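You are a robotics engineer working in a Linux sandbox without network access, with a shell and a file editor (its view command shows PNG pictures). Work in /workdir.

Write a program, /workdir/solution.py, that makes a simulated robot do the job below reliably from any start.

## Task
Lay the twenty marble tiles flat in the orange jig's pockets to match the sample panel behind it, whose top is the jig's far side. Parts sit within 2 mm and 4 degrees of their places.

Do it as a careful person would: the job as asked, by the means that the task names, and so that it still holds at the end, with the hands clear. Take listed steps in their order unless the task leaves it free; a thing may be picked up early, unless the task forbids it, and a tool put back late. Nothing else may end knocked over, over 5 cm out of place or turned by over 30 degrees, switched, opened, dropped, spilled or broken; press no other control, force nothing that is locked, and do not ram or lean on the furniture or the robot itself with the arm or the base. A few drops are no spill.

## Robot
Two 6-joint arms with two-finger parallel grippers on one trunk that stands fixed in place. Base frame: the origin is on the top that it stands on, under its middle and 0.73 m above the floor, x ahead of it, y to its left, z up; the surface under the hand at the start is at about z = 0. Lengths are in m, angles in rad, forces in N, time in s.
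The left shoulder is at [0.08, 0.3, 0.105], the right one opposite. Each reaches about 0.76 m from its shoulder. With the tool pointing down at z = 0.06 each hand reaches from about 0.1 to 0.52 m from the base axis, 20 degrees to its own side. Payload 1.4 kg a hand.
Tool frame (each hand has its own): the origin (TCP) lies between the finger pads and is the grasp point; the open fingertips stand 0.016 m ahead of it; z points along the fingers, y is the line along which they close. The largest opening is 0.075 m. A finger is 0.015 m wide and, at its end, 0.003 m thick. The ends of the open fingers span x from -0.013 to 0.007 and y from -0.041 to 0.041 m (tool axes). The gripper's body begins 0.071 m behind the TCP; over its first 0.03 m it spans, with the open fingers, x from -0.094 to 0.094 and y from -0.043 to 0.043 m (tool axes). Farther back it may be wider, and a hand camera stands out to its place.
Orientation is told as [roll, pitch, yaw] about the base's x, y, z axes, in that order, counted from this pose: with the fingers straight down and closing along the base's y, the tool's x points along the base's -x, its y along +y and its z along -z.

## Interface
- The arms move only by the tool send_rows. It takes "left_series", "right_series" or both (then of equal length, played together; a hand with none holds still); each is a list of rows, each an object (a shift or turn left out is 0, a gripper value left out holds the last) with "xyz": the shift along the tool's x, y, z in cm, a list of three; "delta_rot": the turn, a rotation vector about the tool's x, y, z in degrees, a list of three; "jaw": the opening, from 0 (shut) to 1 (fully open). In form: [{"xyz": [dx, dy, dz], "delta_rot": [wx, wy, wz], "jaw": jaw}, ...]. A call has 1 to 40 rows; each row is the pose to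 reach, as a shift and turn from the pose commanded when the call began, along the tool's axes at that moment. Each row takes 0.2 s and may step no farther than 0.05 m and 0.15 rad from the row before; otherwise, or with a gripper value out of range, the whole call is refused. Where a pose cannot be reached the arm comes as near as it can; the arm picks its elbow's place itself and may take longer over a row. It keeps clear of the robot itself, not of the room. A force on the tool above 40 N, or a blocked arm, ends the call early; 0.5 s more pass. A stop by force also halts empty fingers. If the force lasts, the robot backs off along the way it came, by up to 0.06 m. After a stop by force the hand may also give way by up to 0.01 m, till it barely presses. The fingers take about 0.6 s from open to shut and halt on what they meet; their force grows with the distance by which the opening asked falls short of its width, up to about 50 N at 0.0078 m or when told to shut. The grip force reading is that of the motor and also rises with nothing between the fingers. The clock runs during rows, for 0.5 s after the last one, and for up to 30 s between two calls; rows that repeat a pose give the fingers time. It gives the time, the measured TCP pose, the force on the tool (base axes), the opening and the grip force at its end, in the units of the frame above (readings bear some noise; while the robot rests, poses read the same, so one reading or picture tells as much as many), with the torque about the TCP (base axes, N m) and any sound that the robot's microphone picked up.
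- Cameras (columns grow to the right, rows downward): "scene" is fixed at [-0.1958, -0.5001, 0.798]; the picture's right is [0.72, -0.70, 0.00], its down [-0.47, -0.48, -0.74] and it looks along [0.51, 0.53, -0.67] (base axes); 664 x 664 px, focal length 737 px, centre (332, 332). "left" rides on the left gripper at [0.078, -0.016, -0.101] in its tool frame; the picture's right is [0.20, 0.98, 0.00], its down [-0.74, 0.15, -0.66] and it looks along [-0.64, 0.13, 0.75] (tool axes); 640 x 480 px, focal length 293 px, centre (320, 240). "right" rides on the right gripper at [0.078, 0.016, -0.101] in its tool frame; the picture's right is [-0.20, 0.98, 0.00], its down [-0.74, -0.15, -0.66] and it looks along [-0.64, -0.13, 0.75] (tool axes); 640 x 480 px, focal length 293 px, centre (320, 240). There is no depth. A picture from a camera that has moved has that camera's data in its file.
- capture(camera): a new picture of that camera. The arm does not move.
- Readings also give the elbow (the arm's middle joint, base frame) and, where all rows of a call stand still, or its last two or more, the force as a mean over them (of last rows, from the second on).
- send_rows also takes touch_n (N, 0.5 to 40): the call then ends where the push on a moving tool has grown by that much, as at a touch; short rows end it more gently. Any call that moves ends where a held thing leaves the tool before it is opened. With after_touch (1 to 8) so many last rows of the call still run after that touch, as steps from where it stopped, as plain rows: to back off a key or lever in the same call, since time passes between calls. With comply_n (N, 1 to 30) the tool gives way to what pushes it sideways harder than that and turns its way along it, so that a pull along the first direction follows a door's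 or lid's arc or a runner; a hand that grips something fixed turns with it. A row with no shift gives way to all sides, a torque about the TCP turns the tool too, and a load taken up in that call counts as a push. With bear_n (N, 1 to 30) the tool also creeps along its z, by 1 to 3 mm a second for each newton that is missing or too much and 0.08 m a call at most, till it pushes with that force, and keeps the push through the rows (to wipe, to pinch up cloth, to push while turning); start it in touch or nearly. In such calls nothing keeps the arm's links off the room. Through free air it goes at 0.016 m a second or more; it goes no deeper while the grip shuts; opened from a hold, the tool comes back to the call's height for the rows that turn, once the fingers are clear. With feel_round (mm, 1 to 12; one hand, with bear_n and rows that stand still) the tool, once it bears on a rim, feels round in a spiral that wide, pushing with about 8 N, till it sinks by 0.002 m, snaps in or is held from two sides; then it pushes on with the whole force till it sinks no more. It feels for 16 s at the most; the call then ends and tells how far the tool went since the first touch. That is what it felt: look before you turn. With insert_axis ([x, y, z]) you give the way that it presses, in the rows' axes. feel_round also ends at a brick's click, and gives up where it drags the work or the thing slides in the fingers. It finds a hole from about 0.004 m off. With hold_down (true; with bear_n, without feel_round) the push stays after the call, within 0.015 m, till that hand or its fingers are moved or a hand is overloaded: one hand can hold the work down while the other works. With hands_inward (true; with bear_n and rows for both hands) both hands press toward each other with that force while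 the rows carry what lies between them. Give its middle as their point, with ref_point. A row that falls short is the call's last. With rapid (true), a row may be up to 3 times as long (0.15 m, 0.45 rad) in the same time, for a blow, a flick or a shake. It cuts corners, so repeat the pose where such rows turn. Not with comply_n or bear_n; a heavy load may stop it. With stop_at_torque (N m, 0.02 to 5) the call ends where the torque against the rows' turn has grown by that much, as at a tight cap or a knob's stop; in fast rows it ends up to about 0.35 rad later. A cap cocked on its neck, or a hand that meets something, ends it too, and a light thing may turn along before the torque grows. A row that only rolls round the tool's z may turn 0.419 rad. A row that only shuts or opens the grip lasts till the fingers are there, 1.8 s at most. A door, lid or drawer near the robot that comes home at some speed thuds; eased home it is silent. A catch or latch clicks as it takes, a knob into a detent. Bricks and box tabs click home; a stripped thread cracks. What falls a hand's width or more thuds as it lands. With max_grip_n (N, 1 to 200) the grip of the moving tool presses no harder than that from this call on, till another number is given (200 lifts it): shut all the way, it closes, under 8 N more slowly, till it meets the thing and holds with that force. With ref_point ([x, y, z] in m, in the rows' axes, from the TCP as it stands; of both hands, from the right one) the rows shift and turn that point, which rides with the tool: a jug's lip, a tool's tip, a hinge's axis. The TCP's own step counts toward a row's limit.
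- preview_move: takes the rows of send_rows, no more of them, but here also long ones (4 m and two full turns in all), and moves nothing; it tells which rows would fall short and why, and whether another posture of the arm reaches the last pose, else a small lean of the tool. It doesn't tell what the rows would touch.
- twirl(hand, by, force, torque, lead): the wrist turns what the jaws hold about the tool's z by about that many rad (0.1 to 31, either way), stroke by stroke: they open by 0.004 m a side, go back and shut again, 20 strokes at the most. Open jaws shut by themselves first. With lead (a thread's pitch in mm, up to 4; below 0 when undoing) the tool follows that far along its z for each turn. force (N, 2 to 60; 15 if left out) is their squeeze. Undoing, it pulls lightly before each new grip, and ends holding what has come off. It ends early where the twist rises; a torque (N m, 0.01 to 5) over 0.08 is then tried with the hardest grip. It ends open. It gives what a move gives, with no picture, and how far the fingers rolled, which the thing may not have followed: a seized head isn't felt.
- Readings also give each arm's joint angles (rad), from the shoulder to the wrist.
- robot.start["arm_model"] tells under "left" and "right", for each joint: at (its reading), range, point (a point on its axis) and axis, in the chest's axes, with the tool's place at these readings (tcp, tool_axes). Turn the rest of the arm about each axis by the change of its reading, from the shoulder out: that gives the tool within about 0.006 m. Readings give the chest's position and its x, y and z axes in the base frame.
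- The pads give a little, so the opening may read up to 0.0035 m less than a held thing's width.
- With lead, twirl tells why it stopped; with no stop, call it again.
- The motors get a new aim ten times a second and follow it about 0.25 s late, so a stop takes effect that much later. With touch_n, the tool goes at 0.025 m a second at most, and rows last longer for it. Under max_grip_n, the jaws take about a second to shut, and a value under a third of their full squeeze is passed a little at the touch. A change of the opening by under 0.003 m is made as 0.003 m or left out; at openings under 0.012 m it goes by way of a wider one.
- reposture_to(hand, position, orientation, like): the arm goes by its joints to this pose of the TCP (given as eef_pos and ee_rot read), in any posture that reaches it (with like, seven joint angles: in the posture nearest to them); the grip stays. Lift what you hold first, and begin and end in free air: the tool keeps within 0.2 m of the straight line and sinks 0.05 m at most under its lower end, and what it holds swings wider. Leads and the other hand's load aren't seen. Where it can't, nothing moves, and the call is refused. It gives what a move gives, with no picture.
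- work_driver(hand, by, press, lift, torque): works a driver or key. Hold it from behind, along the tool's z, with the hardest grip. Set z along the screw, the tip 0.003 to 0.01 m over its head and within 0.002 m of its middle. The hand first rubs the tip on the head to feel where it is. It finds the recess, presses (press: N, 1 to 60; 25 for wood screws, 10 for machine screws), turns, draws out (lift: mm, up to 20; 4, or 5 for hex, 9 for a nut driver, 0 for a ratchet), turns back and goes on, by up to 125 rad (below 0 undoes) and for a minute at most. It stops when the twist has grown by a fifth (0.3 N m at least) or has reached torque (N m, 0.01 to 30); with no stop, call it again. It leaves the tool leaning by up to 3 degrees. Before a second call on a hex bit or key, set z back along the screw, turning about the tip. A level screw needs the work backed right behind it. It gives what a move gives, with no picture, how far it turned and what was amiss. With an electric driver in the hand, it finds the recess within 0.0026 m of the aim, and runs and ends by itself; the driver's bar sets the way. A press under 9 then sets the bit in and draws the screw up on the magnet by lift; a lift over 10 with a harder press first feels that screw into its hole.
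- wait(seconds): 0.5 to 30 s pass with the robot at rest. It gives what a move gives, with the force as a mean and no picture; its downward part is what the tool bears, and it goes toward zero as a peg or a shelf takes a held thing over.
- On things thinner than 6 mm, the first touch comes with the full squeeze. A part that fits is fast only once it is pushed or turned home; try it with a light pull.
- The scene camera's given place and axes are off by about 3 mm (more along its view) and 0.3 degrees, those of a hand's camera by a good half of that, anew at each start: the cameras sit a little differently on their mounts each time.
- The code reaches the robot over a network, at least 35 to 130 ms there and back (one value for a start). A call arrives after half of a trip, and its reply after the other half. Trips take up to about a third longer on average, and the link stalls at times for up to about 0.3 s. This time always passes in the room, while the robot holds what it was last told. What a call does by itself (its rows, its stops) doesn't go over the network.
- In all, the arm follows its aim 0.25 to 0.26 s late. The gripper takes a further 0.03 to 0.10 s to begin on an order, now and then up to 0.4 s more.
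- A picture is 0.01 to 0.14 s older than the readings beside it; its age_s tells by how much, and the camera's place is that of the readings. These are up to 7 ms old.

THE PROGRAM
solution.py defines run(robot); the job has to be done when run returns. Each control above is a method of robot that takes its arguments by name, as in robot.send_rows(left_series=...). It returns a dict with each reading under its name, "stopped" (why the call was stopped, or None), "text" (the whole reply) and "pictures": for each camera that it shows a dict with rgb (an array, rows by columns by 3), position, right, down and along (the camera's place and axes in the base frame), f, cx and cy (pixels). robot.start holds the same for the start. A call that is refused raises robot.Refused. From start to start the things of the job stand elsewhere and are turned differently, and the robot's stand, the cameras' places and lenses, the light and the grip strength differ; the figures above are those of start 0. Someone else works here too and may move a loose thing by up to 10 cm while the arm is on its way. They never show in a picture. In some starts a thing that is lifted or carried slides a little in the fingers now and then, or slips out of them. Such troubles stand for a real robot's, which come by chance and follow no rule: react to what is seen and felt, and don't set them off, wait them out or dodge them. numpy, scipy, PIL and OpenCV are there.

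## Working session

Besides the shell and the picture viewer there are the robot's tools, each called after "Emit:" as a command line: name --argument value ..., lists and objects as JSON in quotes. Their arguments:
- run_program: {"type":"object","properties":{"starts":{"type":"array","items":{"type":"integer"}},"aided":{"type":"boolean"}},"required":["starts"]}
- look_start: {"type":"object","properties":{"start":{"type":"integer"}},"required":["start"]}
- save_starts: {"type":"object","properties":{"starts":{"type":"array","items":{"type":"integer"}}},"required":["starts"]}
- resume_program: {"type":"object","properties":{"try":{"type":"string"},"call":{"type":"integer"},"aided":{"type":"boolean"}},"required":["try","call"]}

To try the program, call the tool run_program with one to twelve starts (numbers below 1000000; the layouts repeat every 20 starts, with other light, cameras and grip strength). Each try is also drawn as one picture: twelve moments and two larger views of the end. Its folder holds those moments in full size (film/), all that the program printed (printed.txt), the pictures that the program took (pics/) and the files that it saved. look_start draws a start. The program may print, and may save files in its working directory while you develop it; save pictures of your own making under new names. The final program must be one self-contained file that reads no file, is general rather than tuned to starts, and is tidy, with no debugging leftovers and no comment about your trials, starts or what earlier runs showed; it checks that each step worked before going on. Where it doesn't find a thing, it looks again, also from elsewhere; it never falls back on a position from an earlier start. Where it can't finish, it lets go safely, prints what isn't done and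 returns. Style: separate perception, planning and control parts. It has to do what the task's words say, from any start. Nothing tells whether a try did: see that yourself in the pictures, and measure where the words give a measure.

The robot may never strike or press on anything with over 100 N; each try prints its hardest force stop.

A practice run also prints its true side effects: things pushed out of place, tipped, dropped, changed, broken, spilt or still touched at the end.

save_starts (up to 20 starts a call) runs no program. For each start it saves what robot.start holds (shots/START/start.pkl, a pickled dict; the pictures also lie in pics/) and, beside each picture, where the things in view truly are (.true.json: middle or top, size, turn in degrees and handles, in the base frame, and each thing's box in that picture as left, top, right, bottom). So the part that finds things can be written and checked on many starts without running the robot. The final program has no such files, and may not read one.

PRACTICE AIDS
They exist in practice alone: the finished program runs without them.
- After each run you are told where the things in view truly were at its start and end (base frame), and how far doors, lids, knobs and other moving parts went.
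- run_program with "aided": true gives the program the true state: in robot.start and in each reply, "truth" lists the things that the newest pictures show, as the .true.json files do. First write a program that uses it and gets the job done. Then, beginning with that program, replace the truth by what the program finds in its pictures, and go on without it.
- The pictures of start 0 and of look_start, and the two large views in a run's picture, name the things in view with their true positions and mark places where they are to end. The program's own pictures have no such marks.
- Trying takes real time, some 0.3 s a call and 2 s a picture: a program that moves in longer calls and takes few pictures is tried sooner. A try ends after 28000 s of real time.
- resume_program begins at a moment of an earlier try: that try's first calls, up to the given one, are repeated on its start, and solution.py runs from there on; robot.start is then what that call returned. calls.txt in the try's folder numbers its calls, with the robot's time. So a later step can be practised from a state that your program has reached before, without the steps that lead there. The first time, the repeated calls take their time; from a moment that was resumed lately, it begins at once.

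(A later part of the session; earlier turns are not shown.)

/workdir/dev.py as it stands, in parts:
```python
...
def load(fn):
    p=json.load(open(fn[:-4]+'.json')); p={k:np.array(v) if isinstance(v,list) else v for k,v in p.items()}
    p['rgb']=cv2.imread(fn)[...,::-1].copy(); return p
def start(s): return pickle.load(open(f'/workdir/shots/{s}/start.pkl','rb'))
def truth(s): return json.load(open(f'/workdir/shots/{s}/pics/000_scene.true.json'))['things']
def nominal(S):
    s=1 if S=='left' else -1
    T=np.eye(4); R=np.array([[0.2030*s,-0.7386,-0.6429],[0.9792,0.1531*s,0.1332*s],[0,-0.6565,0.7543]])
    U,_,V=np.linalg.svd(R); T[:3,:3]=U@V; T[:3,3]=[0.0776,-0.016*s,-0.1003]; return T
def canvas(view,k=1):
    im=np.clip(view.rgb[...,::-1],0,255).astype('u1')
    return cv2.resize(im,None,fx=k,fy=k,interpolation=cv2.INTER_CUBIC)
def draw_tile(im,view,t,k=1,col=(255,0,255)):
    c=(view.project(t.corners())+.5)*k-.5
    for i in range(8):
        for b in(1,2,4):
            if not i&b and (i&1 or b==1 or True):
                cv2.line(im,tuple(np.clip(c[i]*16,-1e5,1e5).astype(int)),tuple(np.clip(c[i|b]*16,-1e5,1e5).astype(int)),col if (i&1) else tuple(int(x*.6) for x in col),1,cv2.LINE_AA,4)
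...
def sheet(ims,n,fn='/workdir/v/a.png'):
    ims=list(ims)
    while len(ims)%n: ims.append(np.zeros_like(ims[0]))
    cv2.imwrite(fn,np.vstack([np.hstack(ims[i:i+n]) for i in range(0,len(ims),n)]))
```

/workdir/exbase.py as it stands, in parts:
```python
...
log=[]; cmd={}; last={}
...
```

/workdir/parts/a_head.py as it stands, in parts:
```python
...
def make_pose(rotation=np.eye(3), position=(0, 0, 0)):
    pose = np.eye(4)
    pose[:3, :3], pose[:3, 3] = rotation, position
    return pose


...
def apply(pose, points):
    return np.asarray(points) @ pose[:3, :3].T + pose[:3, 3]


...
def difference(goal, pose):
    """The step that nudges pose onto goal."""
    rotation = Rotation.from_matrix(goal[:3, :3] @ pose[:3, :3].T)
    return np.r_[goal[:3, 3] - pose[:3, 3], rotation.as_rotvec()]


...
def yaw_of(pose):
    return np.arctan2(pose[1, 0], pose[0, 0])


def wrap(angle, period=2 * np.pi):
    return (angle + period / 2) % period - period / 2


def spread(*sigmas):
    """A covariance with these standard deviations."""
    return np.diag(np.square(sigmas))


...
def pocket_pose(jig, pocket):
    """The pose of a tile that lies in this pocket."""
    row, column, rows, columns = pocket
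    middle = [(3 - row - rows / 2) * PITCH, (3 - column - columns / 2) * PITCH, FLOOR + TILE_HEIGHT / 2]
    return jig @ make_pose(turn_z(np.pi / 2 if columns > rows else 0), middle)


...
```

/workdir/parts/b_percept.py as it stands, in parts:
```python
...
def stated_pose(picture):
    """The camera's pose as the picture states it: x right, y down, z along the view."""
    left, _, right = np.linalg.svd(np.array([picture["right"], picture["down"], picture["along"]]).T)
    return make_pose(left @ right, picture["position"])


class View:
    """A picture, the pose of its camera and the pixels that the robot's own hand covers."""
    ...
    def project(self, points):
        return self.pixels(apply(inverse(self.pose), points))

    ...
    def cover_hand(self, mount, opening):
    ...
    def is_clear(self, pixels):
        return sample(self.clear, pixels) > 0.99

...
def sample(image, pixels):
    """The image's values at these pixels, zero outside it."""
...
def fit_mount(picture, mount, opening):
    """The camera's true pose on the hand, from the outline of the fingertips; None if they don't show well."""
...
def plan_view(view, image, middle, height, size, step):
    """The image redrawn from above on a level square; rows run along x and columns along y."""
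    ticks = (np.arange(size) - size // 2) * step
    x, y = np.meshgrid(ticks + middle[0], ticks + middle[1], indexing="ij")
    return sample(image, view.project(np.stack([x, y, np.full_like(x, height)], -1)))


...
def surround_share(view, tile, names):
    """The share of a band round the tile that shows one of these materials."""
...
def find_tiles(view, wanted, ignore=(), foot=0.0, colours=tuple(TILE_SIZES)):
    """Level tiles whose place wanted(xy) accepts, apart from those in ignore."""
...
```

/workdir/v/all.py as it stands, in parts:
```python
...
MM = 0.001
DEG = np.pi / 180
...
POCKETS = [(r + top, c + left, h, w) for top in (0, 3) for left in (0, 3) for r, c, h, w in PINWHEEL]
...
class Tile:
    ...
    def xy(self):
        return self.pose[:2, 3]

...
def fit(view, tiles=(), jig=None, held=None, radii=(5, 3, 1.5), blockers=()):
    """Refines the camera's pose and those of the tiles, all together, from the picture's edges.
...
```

```bash
cd /workdir && cat exbase.py && cat jig1.py && cat t1.py && nproc && free -g
```

```text
import numpy as np, pickle, time
from scipy.spatial.transform import Rotation as Rot
R0=np.diag([-1.,1,-1])
def ori(rpy): return Rot.from_euler('xyz',rpy).as_matrix()@R0
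log=[]; cmd={}; last={}
def rec(tag,r,side):
    r=dict(r); r.pop('truth',None); r.pop('text',None)
    log.append((tag,side,cmd.get(side),r))
    if 'time' in r: last.update(r)
def rep(side,p,o):
    r=robot.reposture_to(hand=side,position=list(p),orientation=list(o)); cmd[side]=(np.array(p,float),ori(o)); rec('rep',r,side)
def move(side,p,R,hold=0,n=None,jaw=None,tag='move',**kw):
    p0,Rc=cmd[side]
    d=Rc.T@(np.array(p)-p0); w=Rot.from_matrix(Rc.T@R).as_rotvec()
    n=n or int(max(1,np.ceil(np.linalg.norm(d)/0.02),np.ceil(np.linalg.norm(w)/0.1)))
    rows=[{'xyz':list(d*100*k/n),'delta_rot':list(np.degrees(w*k/n))} for k in list(range(1,n+1))+[n]*hold]
    if jaw is not None:
        for r in rows: r['jaw']=jaw
    r=robot.send_rows(**{side+'_series':rows},**kw); cmd[side]=(np.array(p,float),R); rec(tag,r,side)
    if r['stopped']: print(r['stopped'])
    return r
def cap(side): rec('cap',robot.capture(camera=side),side)
def wait(side,s): rec('wait',robot.wait(seconds=s),side)
def read(side): return np.array(last[side+'_eef_pos']),ori(last[side+'_ee_rot'])
def run(r):
    global robot
    robot=r
    try: body()
    finally: pickle.dump(log,open('log.pkl','wb'))
from jig0 import *
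import time
C=np.array([0.357,-0.004]); ZT=0.008; PITCH=0.03
def pts(n):
    t=(np.arange(n)+.5)/n*0.7+0.15
    P=segs[:,0,None]+(segs[:,1]-segs[:,0])[:,None]*t[None,:,None]
    D=np.repeat((segs[:,1]-segs[:,0])[:,None],n,1)
    P=P.reshape(-1,2)*PITCH+C; D=D.reshape(-1,2)
    return np.c_[P,np.full(len(P),ZT)],np.c_[D,np.zeros(len(D))]
def pert(T,x):
    U=T.copy(); U[:3,:3]=Rot.from_rotvec(x[3:6]).as_matrix()@T[:3,:3]; U[:3,3]+=x[:3]; return U
def orange(p):
    f=cv2.GaussianBlur(p['rgb'].astype('f4'),(0,0),1.5)
    return ((f[...,0]-f[...,1])/(f[...,0]+5)>0.2)&(f[...,0]>60)
def coarse(p,T):
    g=p['rgb'].astype('f4')[...,1]
    r=np.maximum(cv2.GaussianBlur(g,(0,0),0.8)-cv2.medianBlur(p['rgb'][...,1],9),0)
    om=cv2.morphologyEx(orange(p).astype('u1'),cv2.MORPH_CLOSE,np.ones((7,7)))
    r=np.minimum(r,30)*om
    P,_=pts(3); rng=np.random.default_rng(0)
    mu=np.zeros(6); L=np.diag([.008,.008,.006,.05,.05,.04])
    for s in [6,5,4,3,3,2,2,1.5,1]:
        m=cv2.GaussianBlur(r,(0,0),s); m=m-cv2.GaussianBlur(r,(0,0),3*s+4)
        m=np.pad(m,1)
        X=mu+rng.normal(size=(2000,6))@L.T
        R=Rot.from_rotvec(X[:,3:]).as_matrix()@T[:3,:3]
        Q=(P[None]-(T[:3,3]+X[:,:3])[:,None])@R
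        u=np.clip(p['f']*Q[...,0]/Q[...,2]+320+1,0,641).astype(int); v=np.clip(p['f']*Q[...,1]/Q[...,2]+240+1,0,481).astype(int)
        sc=m[v,u].mean(1); b=X[np.argsort(-sc)[:60]]
        mu=b.mean(0); L=np.linalg.cholesky(np.cov(b.T)*1.3+np.diag([1e-4]*3+[1e-3]*3)**2)
    return pert(T,mu),om
def refine(p,T,om):
    g=p['rgb'].astype('f4').mean(2)
    P,D=pts(8)
    for rad in [5,3,2]:
        a=proj(T,p,P); t=proj(T,p,P+D*1e-3)-a; t/=np.linalg.norm(t,axis=1)[:,None]; n=np.c_[-t[:,1],t[:,0]]
        up=proj(T,p,P+[0,0,1e-3])-a; n*=np.sign((n*up).sum(1))[:,None]
        ok=(a[:,0]>8)&(a[:,0]<631)&(a[:,1]>8)&(a[:,1]<471); ok[ok]&=om[a[ok,1].astype(int),a[ok,0].astype(int)]>0
        a,t,n,Pk=a[ok],t[ok],n[ok],P[ok]
        s=np.arange(-rad-2,rad+2.01,.25)
        G=a[:,None,None]+n[:,None,None]*s[None,:,None,None]+t[:,None,None]*np.arange(-2,3)[None,None,:,None]
        pr=map_coordinates(g,[G[...,1],G[...,0]],order=3).mean(2)
        rr=pr[:,8:-8]-(pr[:,:-16]+pr[:,16:])/2
        k=np.clip(rr.argmax(1),1,rr.shape[1]-2); i=np.arange(len(k))
        off=s[8:-8][k]+.25*np.clip((rr[i,k-1]-rr[i,k+1])/(2*(rr[i,k-1]-2*rr[i,k]+rr[i,k+1])-1e-9),-1,1)
        good=rr[i,k]>10
        m=(a+n*off[:,None])[good]; n=n[good]; Pk=Pk[good]
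        f=lambda x:((proj(pert(T,x),p,Pk)-m)*n).sum(1)
        r=least_squares(f,np.zeros(6),loss='cauchy',f_scale=.4,x_scale=[1e-3]*3+[1e-2]*3); T=pert(T,r.x)
    return T,r.fun,m,n,Pk
if __name__=='__main__':
    out=[]
    for fn in sorted(glob.glob('runs/004_start17/pics/*left.png'))[1:]:
        p=load(fn); T0=camT(p); T,om=coarse(p,T0); T,res,m,n,Pk=refine(p,T,om)
        print(fn[-12:-9],len(res),round(np.median(abs(res)),2),(T0[:3,3]*1000).round(1),((T[:3,3]-T0[:3,3])*1000).round(1),np.degrees(Rot.from_matrix(T[:3,:3]@T0[:3,:3].T).as_rotvec()).round(2))
        out.append((fn,T0,T,res,m,n,Pk))
    pickle.dump(out,open('fit004.pkl','wb'))
from dev import *
ims=[]
for s in range(20):
    d=start(s)
    for S in('left','right'):
        p=d['pictures'][S]; m,q=fit_mount(p,nominal(S),.075)
        print(s,S,difference(m,nominal(S))*1000,round(q,2))
        v=View(p,stated_pose(p),None); v.cover_hand(m,.075)
        if (s+(S=='left'))%2==1:
            im=labels(v)[:370]; ims.append(cv2.resize(im,None,fx=.77,fy=.77,interpolation=cv2.INTER_AREA))
sheet(ims,4)
ims=[]
for n,w in(('015',.075),('018',.0267),('021',0.)):
    p=load(f'runs/003_start17/pics/{n}_left.png'); m,q=fit_mount(start(17)['pictures']['left'],nominal('left'),.075)
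    v=View(p,stated_pose(p),None); v.cover_hand(m,w); im=canvas(v); im[v.clear==0]=im[v.clear==0]*.6+[100,0,0]; ims.append(im)
sheet(ims,3,'v/b.png')
2
               total        used        free      shared  buff/cache   available
Mem:               3           0           3           0           0           3
Swap:              0           0           0
```

View /workdir/start0/pics/000_scene.png

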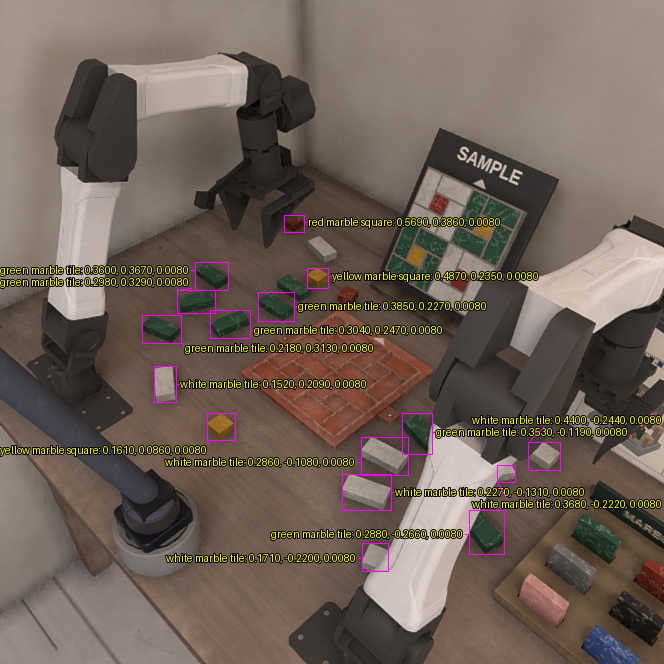

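```bash
cd /workdir && ls runs runs/003_start17/pics shots/0 shots/0/pics | head -80; python3 -c "
from dev import *
for t in truth(17): print(t)
"; cat runs/003_start17/printed.txt | tail -40
```

```text
runs:
002_start1
003_start17
004_start17
005_start17

runs/003_start17/pics:
000_left.json
000_left.png
000_right.json
000_right.png
000_scene.json
000_scene.png
002_scene.json
002_scene.png
007_left.json
007_left.png
009_left.json
009_left.png
013_left.json
013_left.png
015_left.json
015_left.png
018_left.json
018_left.png
019_scene.json
019_scene.png
021_left.json
021_left.png

shots/0:
pics
start.pkl

shots/0/pics:
000_left.json
000_left.png
000_left.true.json
000_right.json
000_right.png
000_right.true.json
000_scene.json
000_scene.png
000_scene.true.json
{'name': 'white marble tile', 'centre': [0.214, -0.097, 0.008], 'size': [0.057, 0.027, 0.015], 'yaw': -64.0, 'tilt': 0, 'foot_top_z': [0.0, 0.015], 'box': [423, 348, 468, 389]}
{'name': 'white marble tile', 'centre': [0.357, -0.275, 0.008], 'size': [0.057, 0.027, 0.015], 'yaw': -98.0, 'tilt': 0, 'foot_top_z': [0.0, 0.015], 'box': [517, 237, 562, 261]}
{'name': 'green marble tile', 'centre': [0.289, 0.292, 0.008], 'size': [0.057, 0.027, 0.015], 'yaw': -89.0, 'tilt': 0, 'foot_top_z': [0.0, 0.015], 'box': [139, 361, 179, 390]}
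{'name': 'green marble tile', 'centre': [0.306, -0.316, 0.008], 'size': [0.057, 0.027, 0.015], 'yaw': -90.0, 'tilt': 0, 'foot_top_z': [0.0, 0.015], 'box': [555, 261, 601, 289]}
{'name': 'red marble square', 'centre': [0.303, 0.361, 0.008], 'size': [0.027, 0.027, 0.015], 'yaw': -20.0, 'tilt': 0, 'foot_top_z': [0.0, 0.015]}
{'name': 'white marble tile', 'centre': [0.158, 0.116, 0.008], 'size': [0.057, 0.027, 0.015], 'yaw': -164.0, 'tilt': 0, 'foot_top_z': [0.0, 0.015], 'box': [283, 417, 321, 466]}
{'name': 'yellow marble square', 'centre': [0.589, -0.186, 0.008], 'size': [0.027, 0.027, 0.015], 'yaw': 89.0, 'tilt': 0, 'foot_top_z': [0.0, 0.015], 'box': [428, 111, 450, 134]}
{'name': 'green marble tile', 'centre': [0.236, 0.187, 0.008], 'size': [0.057, 0.027, 0.015], 'yaw': 69.0, 'tilt': 0, 'foot_top_z': [0.0, 0.015], 'box': [216, 383, 262, 410]}
{'name': 'white marble tile', 'centre': [0.093, -0.153, 0.008], 'size': [0.057, 0.027, 0.015], 'yaw': -117.0, 'tilt': 0, 'foot_top_z': [0.0, 0.015], 'box': [486, 429, 534, 461]}
{'name': 'green marble tile', 'centre': [0.138, 0.203, 0.008], 'size': [0.057, 0.027, 0.015], 'yaw': -107.0, 'tilt': 0, 'foot_top_z': [0.0, 0.015], 'box': [217, 457, 263, 483]}
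{'name': 'green marble tile', 'centre': [0.345, 0.208, 0.008], 'size': [0.057, 0.027, 0.015], 'yaw': -90.0, 'tilt': 0, 'foot_top_z': [0.0, 0.015], 'box': [187, 311, 232, 340]}
{'name': 'green marble tile', 'centre': [0.367, -0.189, 0.008], 'size': [0.057, 0.027, 0.015], 'yaw': -83.0, 'tilt': 0, 'foot_top_z': [0.0, 0.015], 'box': [457, 238, 502, 270]}
{'name': 'white marble tile', 'centre': [0.276, -0.16, 0.008], 'size': [0.057, 0.027, 0.015], 'yaw': -89.0, 'tilt': 0, 'foot_top_z': [0.0, 0.015], 'box': [455, 302, 500, 332]}
{'name': 'white marble tile', 'centre': [0.473, -0.3, 0.008], 'size': [0.057, 0.027, 0.015], 'yaw': -91.0, 'tilt': 0, 'foot_top_z': [0.0, 0.015], 'box': [511, 161, 555, 188]}
{'name': 'yellow marble square', 'centre': [0.506, -0.003, 0.008], 'size': [0.027, 0.027, 0.015], 'yaw': 18.0, 'tilt': 0, 'foot_top_z': [0.0, 0.015], 'box': [320, 181, 345, 207]}
{'name': 'green marble tile', 'centre': [0.299, 0.153, 0.008], 'size': [0.057, 0.027, 0.015], 'yaw': -85.0, 'tilt': 0, 'foot_top_z': [0.0, 0.015], 'box': [232, 332, 277, 364]}
right_ee_rot: [0.003, 0.028, 0.014]
right_ft_force: [-0.1, -0.1, 0.4]
right_mean force: [0.09, -0.24, 0.04]
right_torque: [-0.01, 0.03, -0.04]
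right_gripper_width: 0.075
right_gripper_force: 0.1
right_joint angles: [0.009, 0.459, 0.0, 1.286, 1.424, 1.567, -0.007]
right_elbow: [0.1971, -0.299, 0.3422]
left joints allow a turn about the tool's z of: [1.222, -2.967]
chest position: [-0.0002, 0.0, 0.1049]
chest axes: [[1.0, 0.0, 0.0], [0.0, 1.0, 0.0], [0.0, 0.0, 1.0]]
--- cap ['left'] None
taken
--- cap ['scene'] None
taken
--- jaw [] None
time: 9.5
left_eef_pos: [0.3603, 0.0506, 0.0608]
left_ee_rot: [-0.002, -0.001, -1.567]
left_ft_force: [-0.4, 1.4, -0.2]
left_mean force: [-0.3, 0.03, 0.11]
left_torque: [-0.01, 0.02, -0.01]
left_gripper_width: 0.0
left_gripper_force: 45.9
left_joint angles: [0.773, 0.597, 0.0, 1.302, 1.241, 1.569, -0.794]
left_elbow: [0.18, 0.1821, 0.3229]
right_eef_pos: [0.3983, -0.2968, 0.1193]
right_ee_rot: [0.003, 0.028, 0.014]
right_ft_force: [-0.3, -0.3, 0.5]
right_mean force: [0.01, 0.06, 0.01]
right_torque: [-0.02, -0.01, -0.02]
right_gripper_width: 0.075
right_gripper_force: 0.1
right_joint angles: [0.009, 0.459, 0.0, 1.286, 1.424, 1.567, -0.007]
right_elbow: [0.1971, -0.299, 0.3422]
left joints allow a turn about the tool's z of: [1.222, -2.967]
chest position: [-0.0002, 0.0, 0.1049]
chest axes: [[1.0, 0.0, 0.0], [0.0, 1.0, 0.0], [0.0, 0.0, 1.0]]
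--- cap ['left'] None
taken
```

```bash
cd /workdir && cat > t2.py <<'E'
from dev import *
ims=[]
import sys
for s in map(int,sys.argv[1:]):
    d=start(s); tr=truth(s)
    for S in('scene','left','right'):
        p=d['pictures'][S]
        t0=time.process_time()
        v=View(p,stated_pose(p),spread(1e-6,1e-6,1e-6,1e-6,1e-6,1e-6))
        if S!='scene':
            m,q=fit_mount(p,nominal(S),.075); v.cover_hand(m,.075)
        tiles=find_tiles(v,lambda xy:0<xy[0]<.73 and abs(xy[1])<.75)
        t1=time.process_time()
        for t in tiles:
            fit(v,[t],blockers=[o for o in tiles if o is not t],radii=(3,2,1.5))
        t2=time.process_time()
        im=canvas(v)
        print(s,S,len(tiles),round(t1-t0,2),round(t2-t1,2))
        tr=json.load(open(f'shots/{s}/pics/000_{S}.true.json'))['things']+truth(s)
        for t in tiles:
            draw_tile(im,v,t)
            c=[x for x in tr if x['name'].startswith(t.colour)]
            b=min(c,key=lambda x:np.linalg.norm(np.array(x['centre'][:2])-t.xy)) if c else None
            e=(t.xy-b['centre'][:2])*1000 if b else np.array([999,999])
            u=v.project(t.pose[:3,3])
            sh=surround_share(v,t,['wood'])
            cv2.putText(im,'%.2f %.2f %.2f'%(t.match,t.support,sh),tuple(u.astype(int)+[-30,-14]),0,.35,(255,255,0),1)
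            print('  ',t.colour,t.xy*1000,'m%.2f sup%.2f n%d wood%.2f'%(t.match,t.support,t.seen,sh),*((e,round(np.degrees(wrap(yaw_of(t.pose)-np.radians(b['yaw']),t.symmetry)),1)) if np.linalg.norm(e)<40 else ('-',)))
        ims.append(np.pad(im,((0,664-im.shape[0]),(0,664-im.shape[1]),(0,0))))
sheet(ims,3)
E
python3 t2.py 0 17
```

```text
0 scene 30 1.88 0.17
   white [547.19 293.25] m0.88 sup1.00 n18 wood1.00 -
   white [149.39 210.89] m0.93 sup1.00 n18 wood1.00 [-2.61  1.89] 0.1
   white [ 531.09 -264.23] m0.73 sup0.51 n35 wood0.51 -
   white [ 284.57 -104.87] m0.94 sup1.00 n37 wood1.00 [-1.43  3.13] -0.3
   white [ 532.39 -346.86] m0.76 sup0.53 n32 wood0.62 -
   white [ 433.02 -256.02] m0.54 sup0.46 n35 wood0.81 [ -6.98 -12.02] -89.0
   white [ 225.31 -128.31] m0.94 sup1.00 n33 wood1.00 [-1.69  2.69] 0.8
   white [ 322.15 -372.2 ] m0.68 sup0.40 n40 wood0.18 -
   green [704.24 162.46] m0.72 sup0.67 n6 wood0.00 -
   green [704.02 171.08] m0.68 sup0.00 n0 wood0.00 -
   green [668.98 197.99] m0.62 sup0.70 n10 wood0.17 -
   green [606.37 152.91] m0.64 sup0.67 n24 wood0.35 -
   green [623.89 109.48] m0.63 sup0.62 n13 wood0.01 -
   green [356.11 369.16] m0.81 sup1.00 n21 wood0.91 [-3.89  2.16] 0.7
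   green [436.34 245.29] m0.85 sup0.96 n24 wood0.89 -
   green [294.92 331.49] m0.86 sup0.96 n23 wood1.00 [-3.08  2.49] -0.7
   green [381.59 229.93] m0.84 sup1.00 n24 wood1.00 [-3.41  2.93] -0.2
   green [301.33 249.3 ] m0.85 sup0.96 n28 wood1.00 [-2.67  2.3 ] 1.2
   green [215.01 315.16] m0.84 sup1.00 n26 wood1.00 [-2.99  2.16] -1.0
   green [ 351.44 -116.62] m0.62 sup0.66 n35 wood0.50 [-1.56  2.38] -0.3
   green [ 439.53 -359.79] m0.56 sup0.35 n37 wood0.42 -
   green [ 283.51 -275.97] m0.57 sup0.51 n43 wood0.67 [-4.49 -9.97] -0.3
   green [ 376.65 -371.8 ] m0.80 sup0.41 n39 wood0.25 -
   red [565.71 390.28] m0.70 sup1.00 n9 wood0.79 [-3.29  4.28] 25.3
   red [652.06  61.1 ] m0.72 sup0.40 n10 wood0.06 -
   red [487.22 167.2 ] m0.78 sup0.90 n10 wood0.86 -
   red [ 377.11 -442.85] m0.91 sup0.65 n17 wood0.07 -
   yellow [651.52 159.5 ] m0.76 sup0.25 n8 wood0.00 -
   yellow [484.14 238.28] m0.88 sup1.00 n12 wood0.71 [-2.86  3.28] 7.3
   yellow [158.46  88.48] m0.87 sup1.00 n20 wood0.99 [-2.54  2.48] -1.7
0 left 11 0.65 0.06
   white [533.43 282.51] m0.89 sup0.70 n44 wood1.00 -
   white [709.39 252.83] m0.74 sup0.55 n11 wood0.83 -
   white [703.48 265.  ] m0.70 sup0.55 n11 wood0.67 -
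   green [373.51 229.6 ] m0.88 sup0.69 n80 wood1.00 [-11.49   2.6 ] -1.5
   green [355.94 372.57] m0.94 sup0.83 n52 wood1.00 [-4.06  5.57] -3.2
   green [427.85 243.43] m0.88 sup0.74 n61 wood1.00 -
   green [597.18   7.92] m0.76 sup0.52 n27 wood0.09 -
   green [591.1   73.87] m0.72 sup0.51 n39 wood0.00 -
   red [470.95 163.9 ] m0.79 sup0.50 n44 wood1.00 -
   red [555.29 376.47] m0.70 sup0.53 n19 wood1.00 [-13.71  -9.53] 7.2
   yellow [652.73  16.  ] m0.79 sup0.26 n19 wood0.00 -
0 right 14 0.93 0.08
   white [ 297.76 -414.39] m0.76 sup0.27 n22 wood0.87 -
   white [ 364.77 -226.86] m0.94 sup0.90 n94 wood1.00 [-3.23 -4.86] 1.3
   white [ 435.58 -247.  ] m0.93 sup0.84 n62 wood1.00 [-4.42 -3.  ] 1.9
   white [ 470.26 -140.36] m0.92 sup0.47 n78 wood1.00 -
   white [ 529.17 -552.  ] m0.71 sup0.24 n45 wood0.84 -
   white [ 527.38 -621.49] m0.71 sup0.49 n41 wood0.64 -
   green [ 356.39 -134.25] m0.56 sup0.06 n50 wood1.00 [  3.39 -15.25] 8.0
   green [ 369.06 -407.3 ] m0.60 sup0.28 n65 wood0.87 -
   green [ 451.19 -384.6 ] m0.56 sup0.29 n21 wood0.72 -
   green [ 452.47 -389.32] m0.55 sup0.00 n0 wood0.69 -
   green [ 452.47 -389.32] m0.55 sup0.00 n0 wood0.69 -
   red [ 366.09 -531.72] m0.54 sup0.00 n0 wood0.64 -
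   red [ 366.17 -527.31] m0.53 sup0.00 n0 wood0.65 -
   red [ 363.33 -524.69] m0.50 sup0.29 n28 wood0.64 -
17 scene 42 2.88 0.21
   white [ 695.79 -379.79] m0.62 sup0.28 n32 wood0.71 -
   white [ 632.1  -363.97] m0.65 sup0.40 n30 wood0.65 -
   white [ 479.9  -305.81] m0.55 sup0.61 n33 wood0.93 [ 6.9  -5.81] -3.1
   white [ 503.89 -112.69] m0.92 sup1.00 n27 wood0.97 -
   white [ 363.3  -279.37] m0.88 sup0.97 n36 wood1.00 [ 6.3  -4.37] 0.3
   white [461.95 273.82] m0.56 sup0.53 n30 wood0.96 -
   white [ 105.61 -359.35] m0.66 sup0.60 n15 wood0.08 -
   white [ 190.02 -394.72] m0.67 sup0.00 n4 wood0.57 -
   white [ 186.28 -393.45] m0.67 sup0.00 n13 wood0.54 -
   white [ 282.45 -163.57] m0.92 sup1.00 n12 wood1.00 [ 6.45 -3.57] 0.3
   white [ 220.63 -100.56] m0.92 sup1.00 n13 wood1.00 [ 6.63 -3.56] -0.2
   white [  1.89 509.75] m0.85 sup0.73 n30 wood0.51 -
   white [ 67.63 509.66] m0.77 sup0.87 n23 wood0.63 -
   white [151.04 509.54] m0.79 sup0.95 n21 wood0.65 -
   white [164.86 112.83] m0.92 sup1.00 n13 wood1.00 [ 6.86 -3.17] -0.5
   white [  99.   -156.06] m0.93 sup1.00 n14 wood1.00 [ 6.   -3.06] -0.6
   white [  39.85 -344.22] m0.61 sup0.62 n13 wood0.46 -
   white [  48.69 -231.38] m0.55 sup0.23 n22 wood0.62 -
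   white [ 16.28 135.06] m0.59 sup0.20 n5 wood0.89 -
   white [ 17.87 124.38] m0.58 sup0.00 n0 wood0.87 -
   white [ 21.27 115.97] m0.56 sup0.27 n11 wood0.85 -
   green [ 719.71 -109.72] m0.80 sup0.75 n16 wood0.01 -
   green [700.53 -56.57] m0.73 sup0.70 n27 wood0.00 -
   green [668.53  14.13] m0.72 sup0.78 n27 wood0.01 -
   green [649.58  66.1 ] m0.83 sup1.00 n7 wood0.01 -
   green [613.13   4.02] m0.76 sup0.00 n0 wood0.26 -
   green [618.34  67.59] m0.70 sup0.50 n10 wood0.22 -
   green [613.6    4.01] m0.77 sup0.00 n0 wood0.25 -
   green [613.93   3.98] m0.76 sup0.00 n0 wood0.25 -
   green [456.3  164.77] m0.88 sup1.00 n18 wood1.00 -
   green [ 374.19 -193.1 ] m0.86 sup0.97 n33 wood1.00 [ 7.19 -4.1 ] -0.7
   green [ 312.45 -321.01] m0.84 sup0.97 n35 wood1.00 [ 6.45 -5.01] 0.1
   green [352.63 204.81] m0.86 sup0.97 n30 wood1.00 [ 7.63 -3.19] -0.8
   green [306.54 149.8 ] m0.88 sup1.00 n33 wood1.00 [ 7.54 -3.2 ] -0.4
   green [296.89 279.99] m0.75 sup0.90 n31 wood0.78 [  7.89 -12.01] -0.5
   green [243.72 183.58] m0.86 sup1.00 n13 wood1.00 [ 7.72 -3.42] -0.5
   green [145.71 199.89] m0.88 sup1.00 n14 wood1.00 [ 7.71 -3.11] -0.4
   red [631.13 -61.85] m0.69 sup0.67 n12 wood0.03 -
   red [ 417.99 -308.42] m0.75 sup1.00 n12 wood0.99 -
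   yellow [ 597.14 -190.88] m0.87 sup1.00 n12 wood1.00 [ 8.14 -4.88] 0.2
   yellow [632.27  34.53] m0.76 sup0.75 n12 wood0.00 -
   yellow [514.78  -7.8 ] m0.88 sup1.00 n12 wood1.00 [ 8.78 -4.8 ] -0.0
17 left 4 0.28 0.02
   white [447.97 275.72] m0.93 sup0.88 n66 wood1.00 -
   green [341.84 204.72] m0.92 sup0.91 n56 wood1.00 [-3.16 -3.28] 0.5
   green [445.31 167.46] m0.85 sup0.71 n80 wood1.00 -
   green [620.37  14.12] m0.81 sup0.52 n31 wood0.18 -
17 right 13 0.83 0.07
   white [ 308.27 -471.65] m0.67 sup0.31 n35 wood0.97 -
   white [ 357.48 -281.81] m0.93 sup1.00 n43 wood1.00 [ 0.48 -6.81] 5.4
   white [ 483.13 -102.81] m0.92 sup0.73 n78 wood0.83 -
   white [ 479.24 -297.13] m0.93 sup0.70 n56 wood1.00 [6.24 2.87] 5.1
   white [611.82  -7.25] m0.83 sup0.29 n35 wood0.00 -
   white [ 574.04 -627.17] m0.70 sup0.50 n40 wood0.71 -
   white [ 665.18 -383.09] m0.63 sup0.38 n16 wood0.03 -
   green [ 315.36 -325.42] m0.67 sup0.29 n34 wood1.00 [ 9.36 -9.42] 4.1
   green [ 359.99 -196.16] m0.86 sup0.68 n100 wood1.00 [-7.01 -7.16] 5.0
   green [ 383.72 -471.96] m0.51 sup0.20 n59 wood0.74 -
   red [ 415.19 -305.27] m0.79 sup0.80 n45 wood1.00 -
   red [ 384.3  -556.92] m0.66 sup0.59 n22 wood0.63 -
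   red [ 642.38 -351.22] m0.58 sup0.53 n15 wood0.26 -
```

View /workdir/v/a.png

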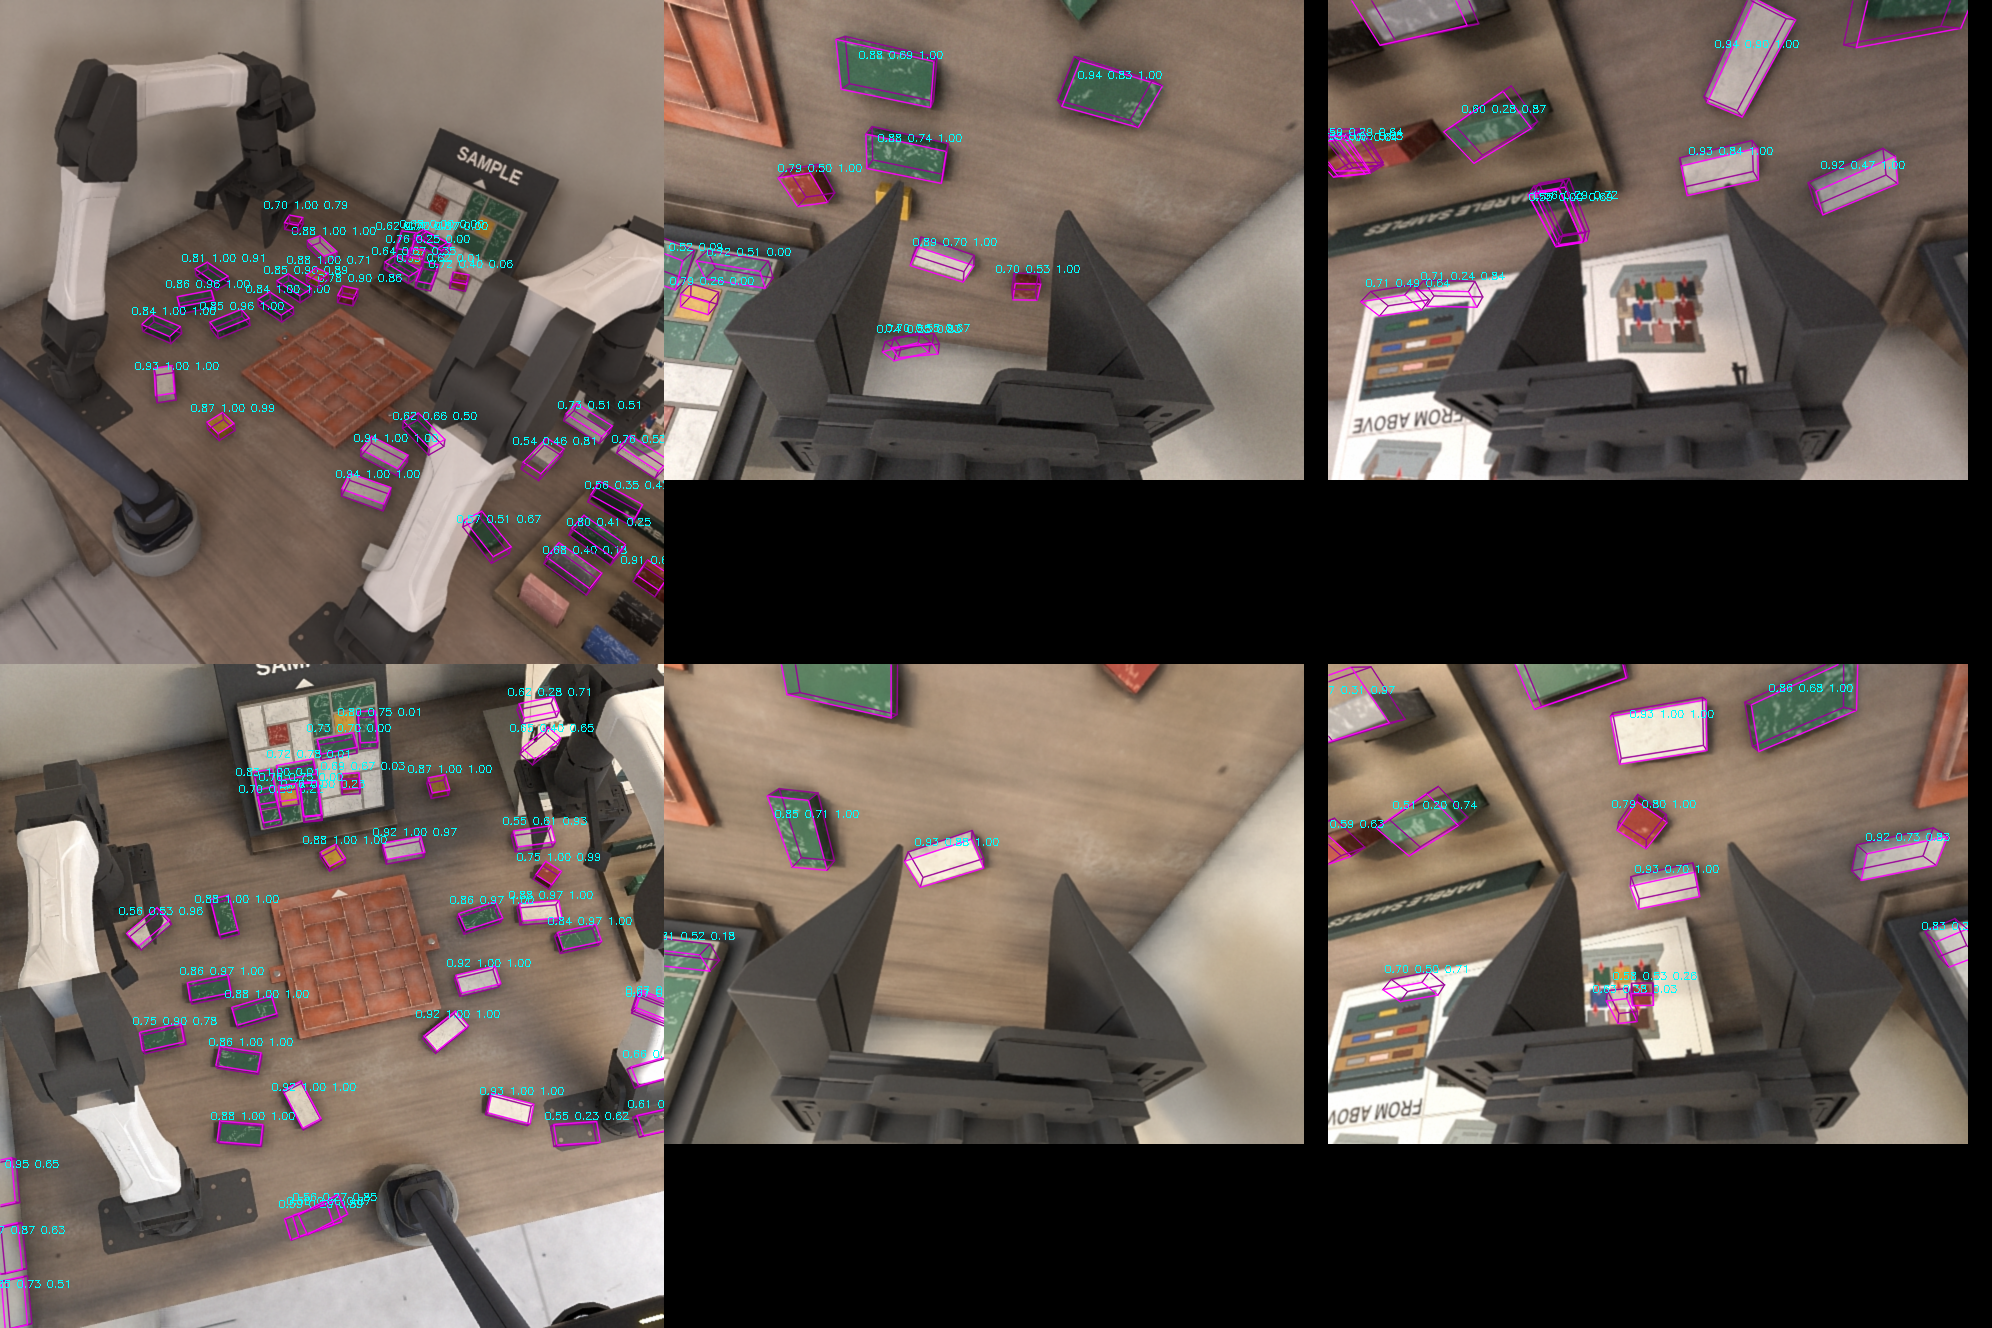

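```bash
cd /workdir && cat > t3.py <<'E'
from dev import *
F=pickle.load(open('fit004.pkl','rb'))
jig=make_pose(position=[.357,-.004,0])
views=[]
for fn,T0,T,*_ in F:
    p=load(fn); v=View(p,T,spread(2*MM,2*MM,2*MM,1*DEG,1*DEG,1*DEG))
    m=nominal('left'); v.cover_hand(m,.075)
    n=fit(v,jig=jig,radii=(3,1.5))
    views.append(v)
    print(fn[-12:-9],n,v.seen,(T0[:3,3]*1000).round(),round(np.degrees(np.arctan2(T0[1,2],T0[0,2]))),difference(v.pose,T)*1000, np.sqrt(np.diag(v.covariance))*1000) if len(views)%4==0 else 0
ims=[]
for z in (0.002,0.004,.008):
    acc=0;w=0
    for v in views:
        k=plan_view(v,v.clear,jig[:2,3],z,650,0.4*MM); d=np.linalg.norm(v.eye-jig[:3,3])
        acc=acc+plan_view(v,v.rgb,jig[:2,3],z,650,0.4*MM)*k[...,None]; w=w+k[...,None]
    im=(acc/(w+1e-6))[::-1,::-1,::-1].astype('u1').copy()
    for t in range(-120,121,10):
        u=int(324-t/.4); cv2.line(im,(u,0),(u,12 if t%50 else 24),(255,255,255)); cv2.line(im,(0,u),(12 if t%50 else 24,u),(255,255,255))
    ims.append(im)
sheet(ims,3)
pickle.dump([(f[0],f[1],v.pose) for f,v in zip(F,views)],open('v/fit004b.pkl','wb'))
E
python3 t3.py
```

```text
015 380 387 [253.  13. 152.] 11 [-0.02 -0.03 -0.01  0.21 -0.09 -0.12] [0.11 0.13 0.08 0.74 0.82 0.41]
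024 388 391 [258.  13. 152.] 11 [-0.05 -0.03 -0.02  0.14 -0.31 -0.03] [0.11 0.13 0.08 0.71 0.8  0.38]
033 387 396 [255.  13. 149.] 12 [-0.03 -0.04 -0.02  0.24 -0.18 -0.08] [0.1  0.12 0.08 0.69 0.78 0.38]
042 390 398 [252.  14. 149.] 12 [-0.01 -0.03 -0.01  0.21 -0.07 -0.13] [0.1  0.12 0.08 0.7  0.76 0.39]
051 390 398 [252.  14. 149.] 12 [-0.01 -0.04 -0.01  0.23 -0.08 -0.02] [0.1  0.12 0.08 0.7  0.76 0.39]
059 390 401 [252.  18. 148.] 12 [-0.04 -0.03 -0.02  0.24 -0.27 -0.16] [0.1  0.12 0.08 0.69 0.78 0.39]
068 390 401 [252.  16. 150.] 11 [-0.03 -0.02 -0.02  0.14 -0.2  -0.06] [0.1  0.12 0.08 0.69 0.78 0.38]
077 384 391 [252.  12. 151.] 11 [-0.02 -0.02 -0.02  0.12 -0.14 -0.11] [0.11 0.13 0.08 0.72 0.79 0.4 ]
086 382 391 [252.  13. 151.] 12 [-0.02  0.01 -0.02 -0.01 -0.14 -0.19] [0.11 0.13 0.08 0.73 0.81 0.4 ]
095 376 383 [252.  13. 155.] 12 [-0.    0.   -0.01  0.01  0.01 -0.19] [0.12 0.14 0.08 0.76 0.84 0.41]
103 377 385 [253.  13. 153.] 12 [-0.07 -0.05 -0.04  0.32 -0.47 -0.08] [0.11 0.13 0.08 0.75 0.83 0.4 ]
112 390 396 [252.  13. 149.] 12 [-0.03 -0.03 -0.02  0.18 -0.24 -0.06] [0.1  0.13 0.08 0.71 0.78 0.39]
124 298 304 [320. 142. 148.] -74 [ 0.1   0.03 -0.01 -0.14  0.37 -0.7 ] [0.22 0.11 0.13 0.84 1.15 0.64]
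139 343 348 [337. 151. 137.] -81 [ 0.14  0.01 -0.04 -0.19  0.6  -0.87] [0.18 0.08 0.11 0.72 0.91 0.59]
154 366 370 [353. 115. 151.] -84 [ 0.    0.   -0.04 -0.16  0.06 -0.07] [0.15 0.11 0.09 0.77 0.77 0.43]
168 247 251 [313. 164. 146.] -80 [ 0.27  0.04  0.05 -0.01  1.19 -1.18] [0.29 0.11 0.2  0.91 1.4  0.93]
182 274 279 [352. 157. 142.] -73 [ 0.17 -0.02 -0.08 -0.21  0.69 -0.87] [0.23 0.1  0.14 0.91 1.12 0.72]
195 379 383 [302.  68. 151.] -40 [-0.04 -0.01 -0.02 -0.01 -0.24 -0.06] [0.12 0.13 0.1  0.82 0.76 0.4 ]
209 393 399 [306.  75. 154.] -34 [ 0.   -0.03  0.    0.15  0.02 -0.18] [0.13 0.12 0.1  0.79 0.78 0.39]
222 379 385 [240.  10. 148.] 16 [-0.04 -0.02 -0.04  0.15 -0.31 -0.11] [0.1  0.13 0.09 0.7  0.81 0.42]
236 349 353 [209.  44. 146.] 6 [-0.    0.01 -0.02  0.09 -0.12 -0.34] [0.1  0.16 0.13 0.79 0.79 0.55]
```

View /workdir/v/a.png

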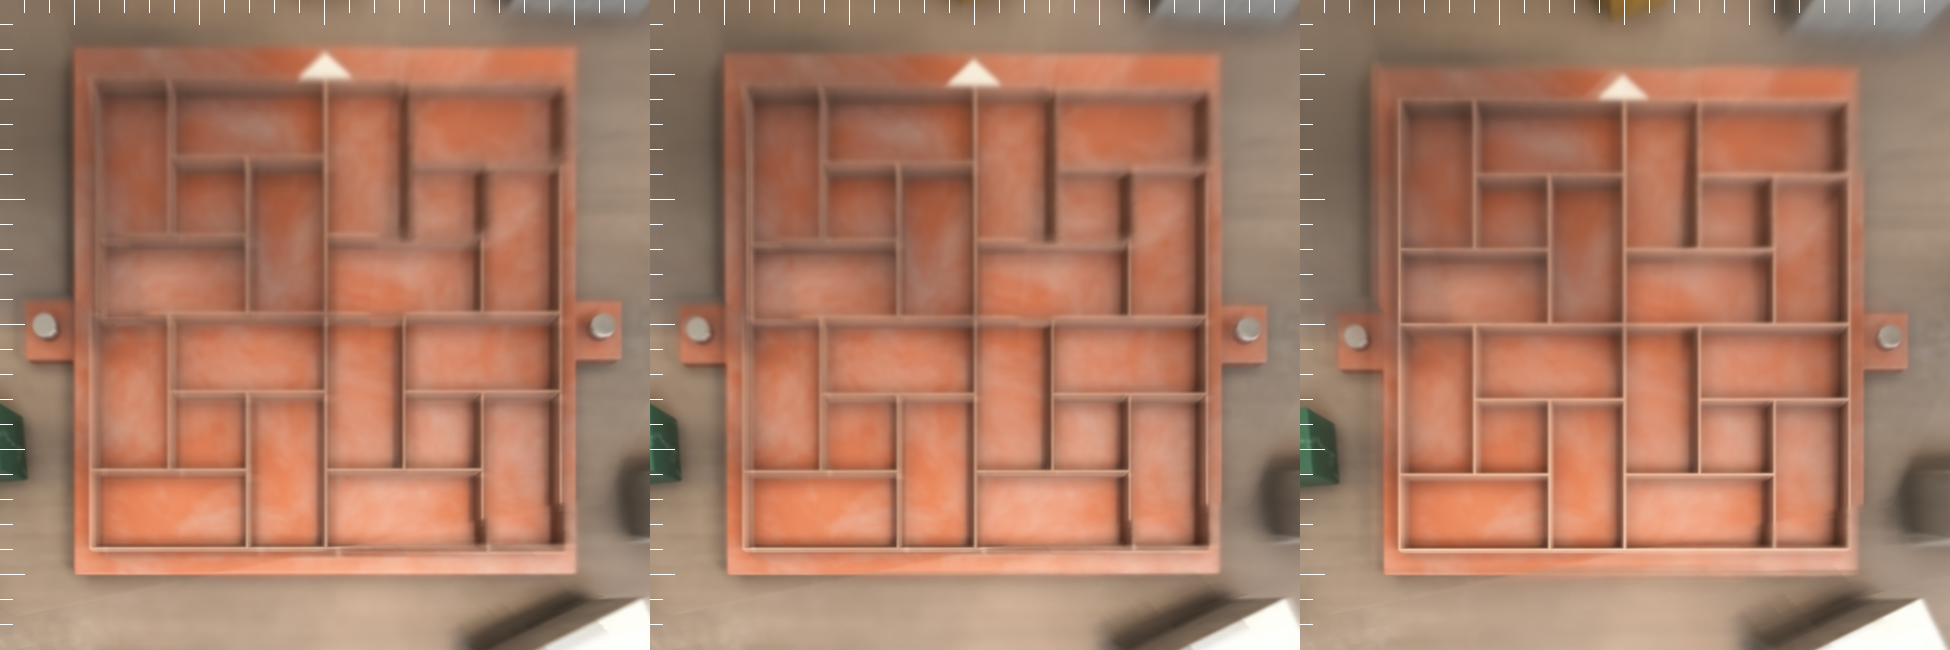

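```bash
cd /workdir && cat > t4.py <<'E'
from dev import *
F=pickle.load(open('v/fit004b.pkl','rb'))
jig=make_pose(position=[.357,-.004,0])
V={}
for fn,T0,T in F:
    if fn[-12:-9] in('015','154','139','195','236','222'):
        v=View(load(fn),T,None); v.cover_hand(nominal('left'),.075); V[fn[-12:-9]]=v
def hp(v):
    g=np.log(v.rgb+4); g=g[...,0]-g[...,2]; return cv2.GaussianBlur(g,(0,0),1)-cv2.GaussianBlur(g,(0,0),4)
def hg(v):
    g=v.rgb.mean(2); return cv2.GaussianBlur(g,(0,0),.8)-cv2.GaussianBlur(g,(0,0),3)
P=[]
for pk in POCKETS:
    T=pocket_pose(jig,pk); L=.02 if max(pk[2:])==2 else .005
    P+=[apply(T,[x,y,0]) for x in np.arange(-L,L,.0005) for y in np.arange(-.005,.005,.0005)]
P=np.array(P)
tri=apply(jig,[[x,y,0] for x in np.arange(.0985,.108,.0003) for y in np.arange(-.014,.014,.0003)])
tab=apply(jig,[[x,y,0] for x in np.arange(-.16,.16,.0006) for y in np.arange(-.16,.16,.0006) if max(abs(x),abs(y))>.125])
for name,Q,f in(('floor',P,hp),('tri',tri,hg),('table',tab,hg)):
  for a,b in(('015','154'),('015','195'),('236','139'),('222','154')):
    A,B=f(V[a]),f(V[b]); out=[]; zs=np.arange(-4,6.1,.25)
    for z in zs:
        Q[:,2]=z*MM; pa,pb=V[a].project(Q),V[b].project(Q); ok=V[a].is_clear(pa)&V[b].is_clear(pb)
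        x,y=sample(A,pa[ok]),sample(B,pb[ok]); 
        if name=='table': x,y=np.clip(x,-1.5,1.5),np.clip(y,-1.5,1.5)
        out.append(np.corrcoef(x,y)[0,1] if ok.sum()>10 else 0)
    print(name,a,b,zs[np.argmax(out)],round(max(out),2),np.array(out[::2]))
v=V['015']; im=canvas(v,4)[200:1100,700:2300]
cv2.imwrite('v/a.png',im)
E
python3 t4.py
```

```text
floor 015 154 3.25 0.82 [-0.01 -0.01 -0.01  0.    0.02  0.06  0.11  0.18  0.27  0.38  0.49  0.61  0.71  0.78  0.82  0.81  0.75  0.66  0.54  0.4   0.28]
floor 015 195 3.5 0.89 [-0.14 -0.12 -0.07  0.    0.1   0.22  0.35  0.47  0.58  0.66  0.73  0.78  0.83  0.86  0.89  0.89  0.88  0.86  0.82  0.76  0.69]
floor 236 139 3.25 0.77 [-0.02 -0.02 -0.02 -0.    0.02  0.05  0.09  0.15  0.22  0.31  0.42  0.53  0.64  0.72  0.77  0.77  0.71  0.62  0.5   0.38  0.28]
floor 222 154 3.0 0.79 [-0.02 -0.01 -0.01  0.01  0.03  0.06  0.1   0.16  0.25  0.35  0.47  0.58  0.68  0.76  0.79  0.78  0.71  0.61  0.47  0.33  0.21]
tri 015 154 3.75 0.77 [-0.07 -0.08 -0.1  -0.13 -0.18 -0.21 -0.22 -0.18 -0.09  0.06  0.25  0.45  0.6   0.7   0.74  0.77  0.76  0.74  0.68  0.6   0.5 ]
tri 015 195 3.25 0.97 [0.2  0.28 0.31 0.32 0.31 0.29 0.28 0.29 0.34 0.43 0.58 0.75 0.88 0.94 0.97 0.97 0.96 0.95 0.94 0.93 0.93]
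tri 236 139 3.5 0.77 [-0.31 -0.25 -0.2  -0.2  -0.21 -0.24 -0.27 -0.27 -0.25 -0.17 -0.04  0.15  0.39  0.6   0.73  0.77  0.75  0.7   0.64  0.56  0.47]
tri 222 154 3.5 0.72 [-0.12 -0.13 -0.14 -0.17 -0.21 -0.25 -0.27 -0.26 -0.2  -0.08  0.1   0.31  0.51  0.64  0.7   0.72  0.72  0.69  0.64  0.56  0.47]
table 015 154 -4.0 0.35 [ 0.35  0.31  0.27  0.22  0.17  0.12  0.08  0.05  0.02  0.   -0.01 -0.01 -0.01 -0.01  0.01  0.02  0.04  0.05  0.06  0.08  0.1 ]
table 015 195 -4.0 0.48 [0.48 0.48 0.47 0.46 0.45 0.43 0.41 0.38 0.33 0.29 0.25 0.22 0.19 0.18 0.17 0.16 0.16 0.16 0.15 0.14 0.12]
table 236 139 -4.0 0.44 [0.44 0.41 0.37 0.32 0.28 0.25 0.22 0.2  0.17 0.16 0.14 0.12 0.11 0.1  0.09 0.09 0.09 0.09 0.09 0.09 0.1 ]
table 222 154 -4.0 0.36 [ 0.36  0.32  0.27  0.21  0.15  0.1   0.06  0.03  0.01  0.   -0.    0.01  0.02  0.03  0.05  0.06  0.07  0.08  0.09  0.1   0.11]
```

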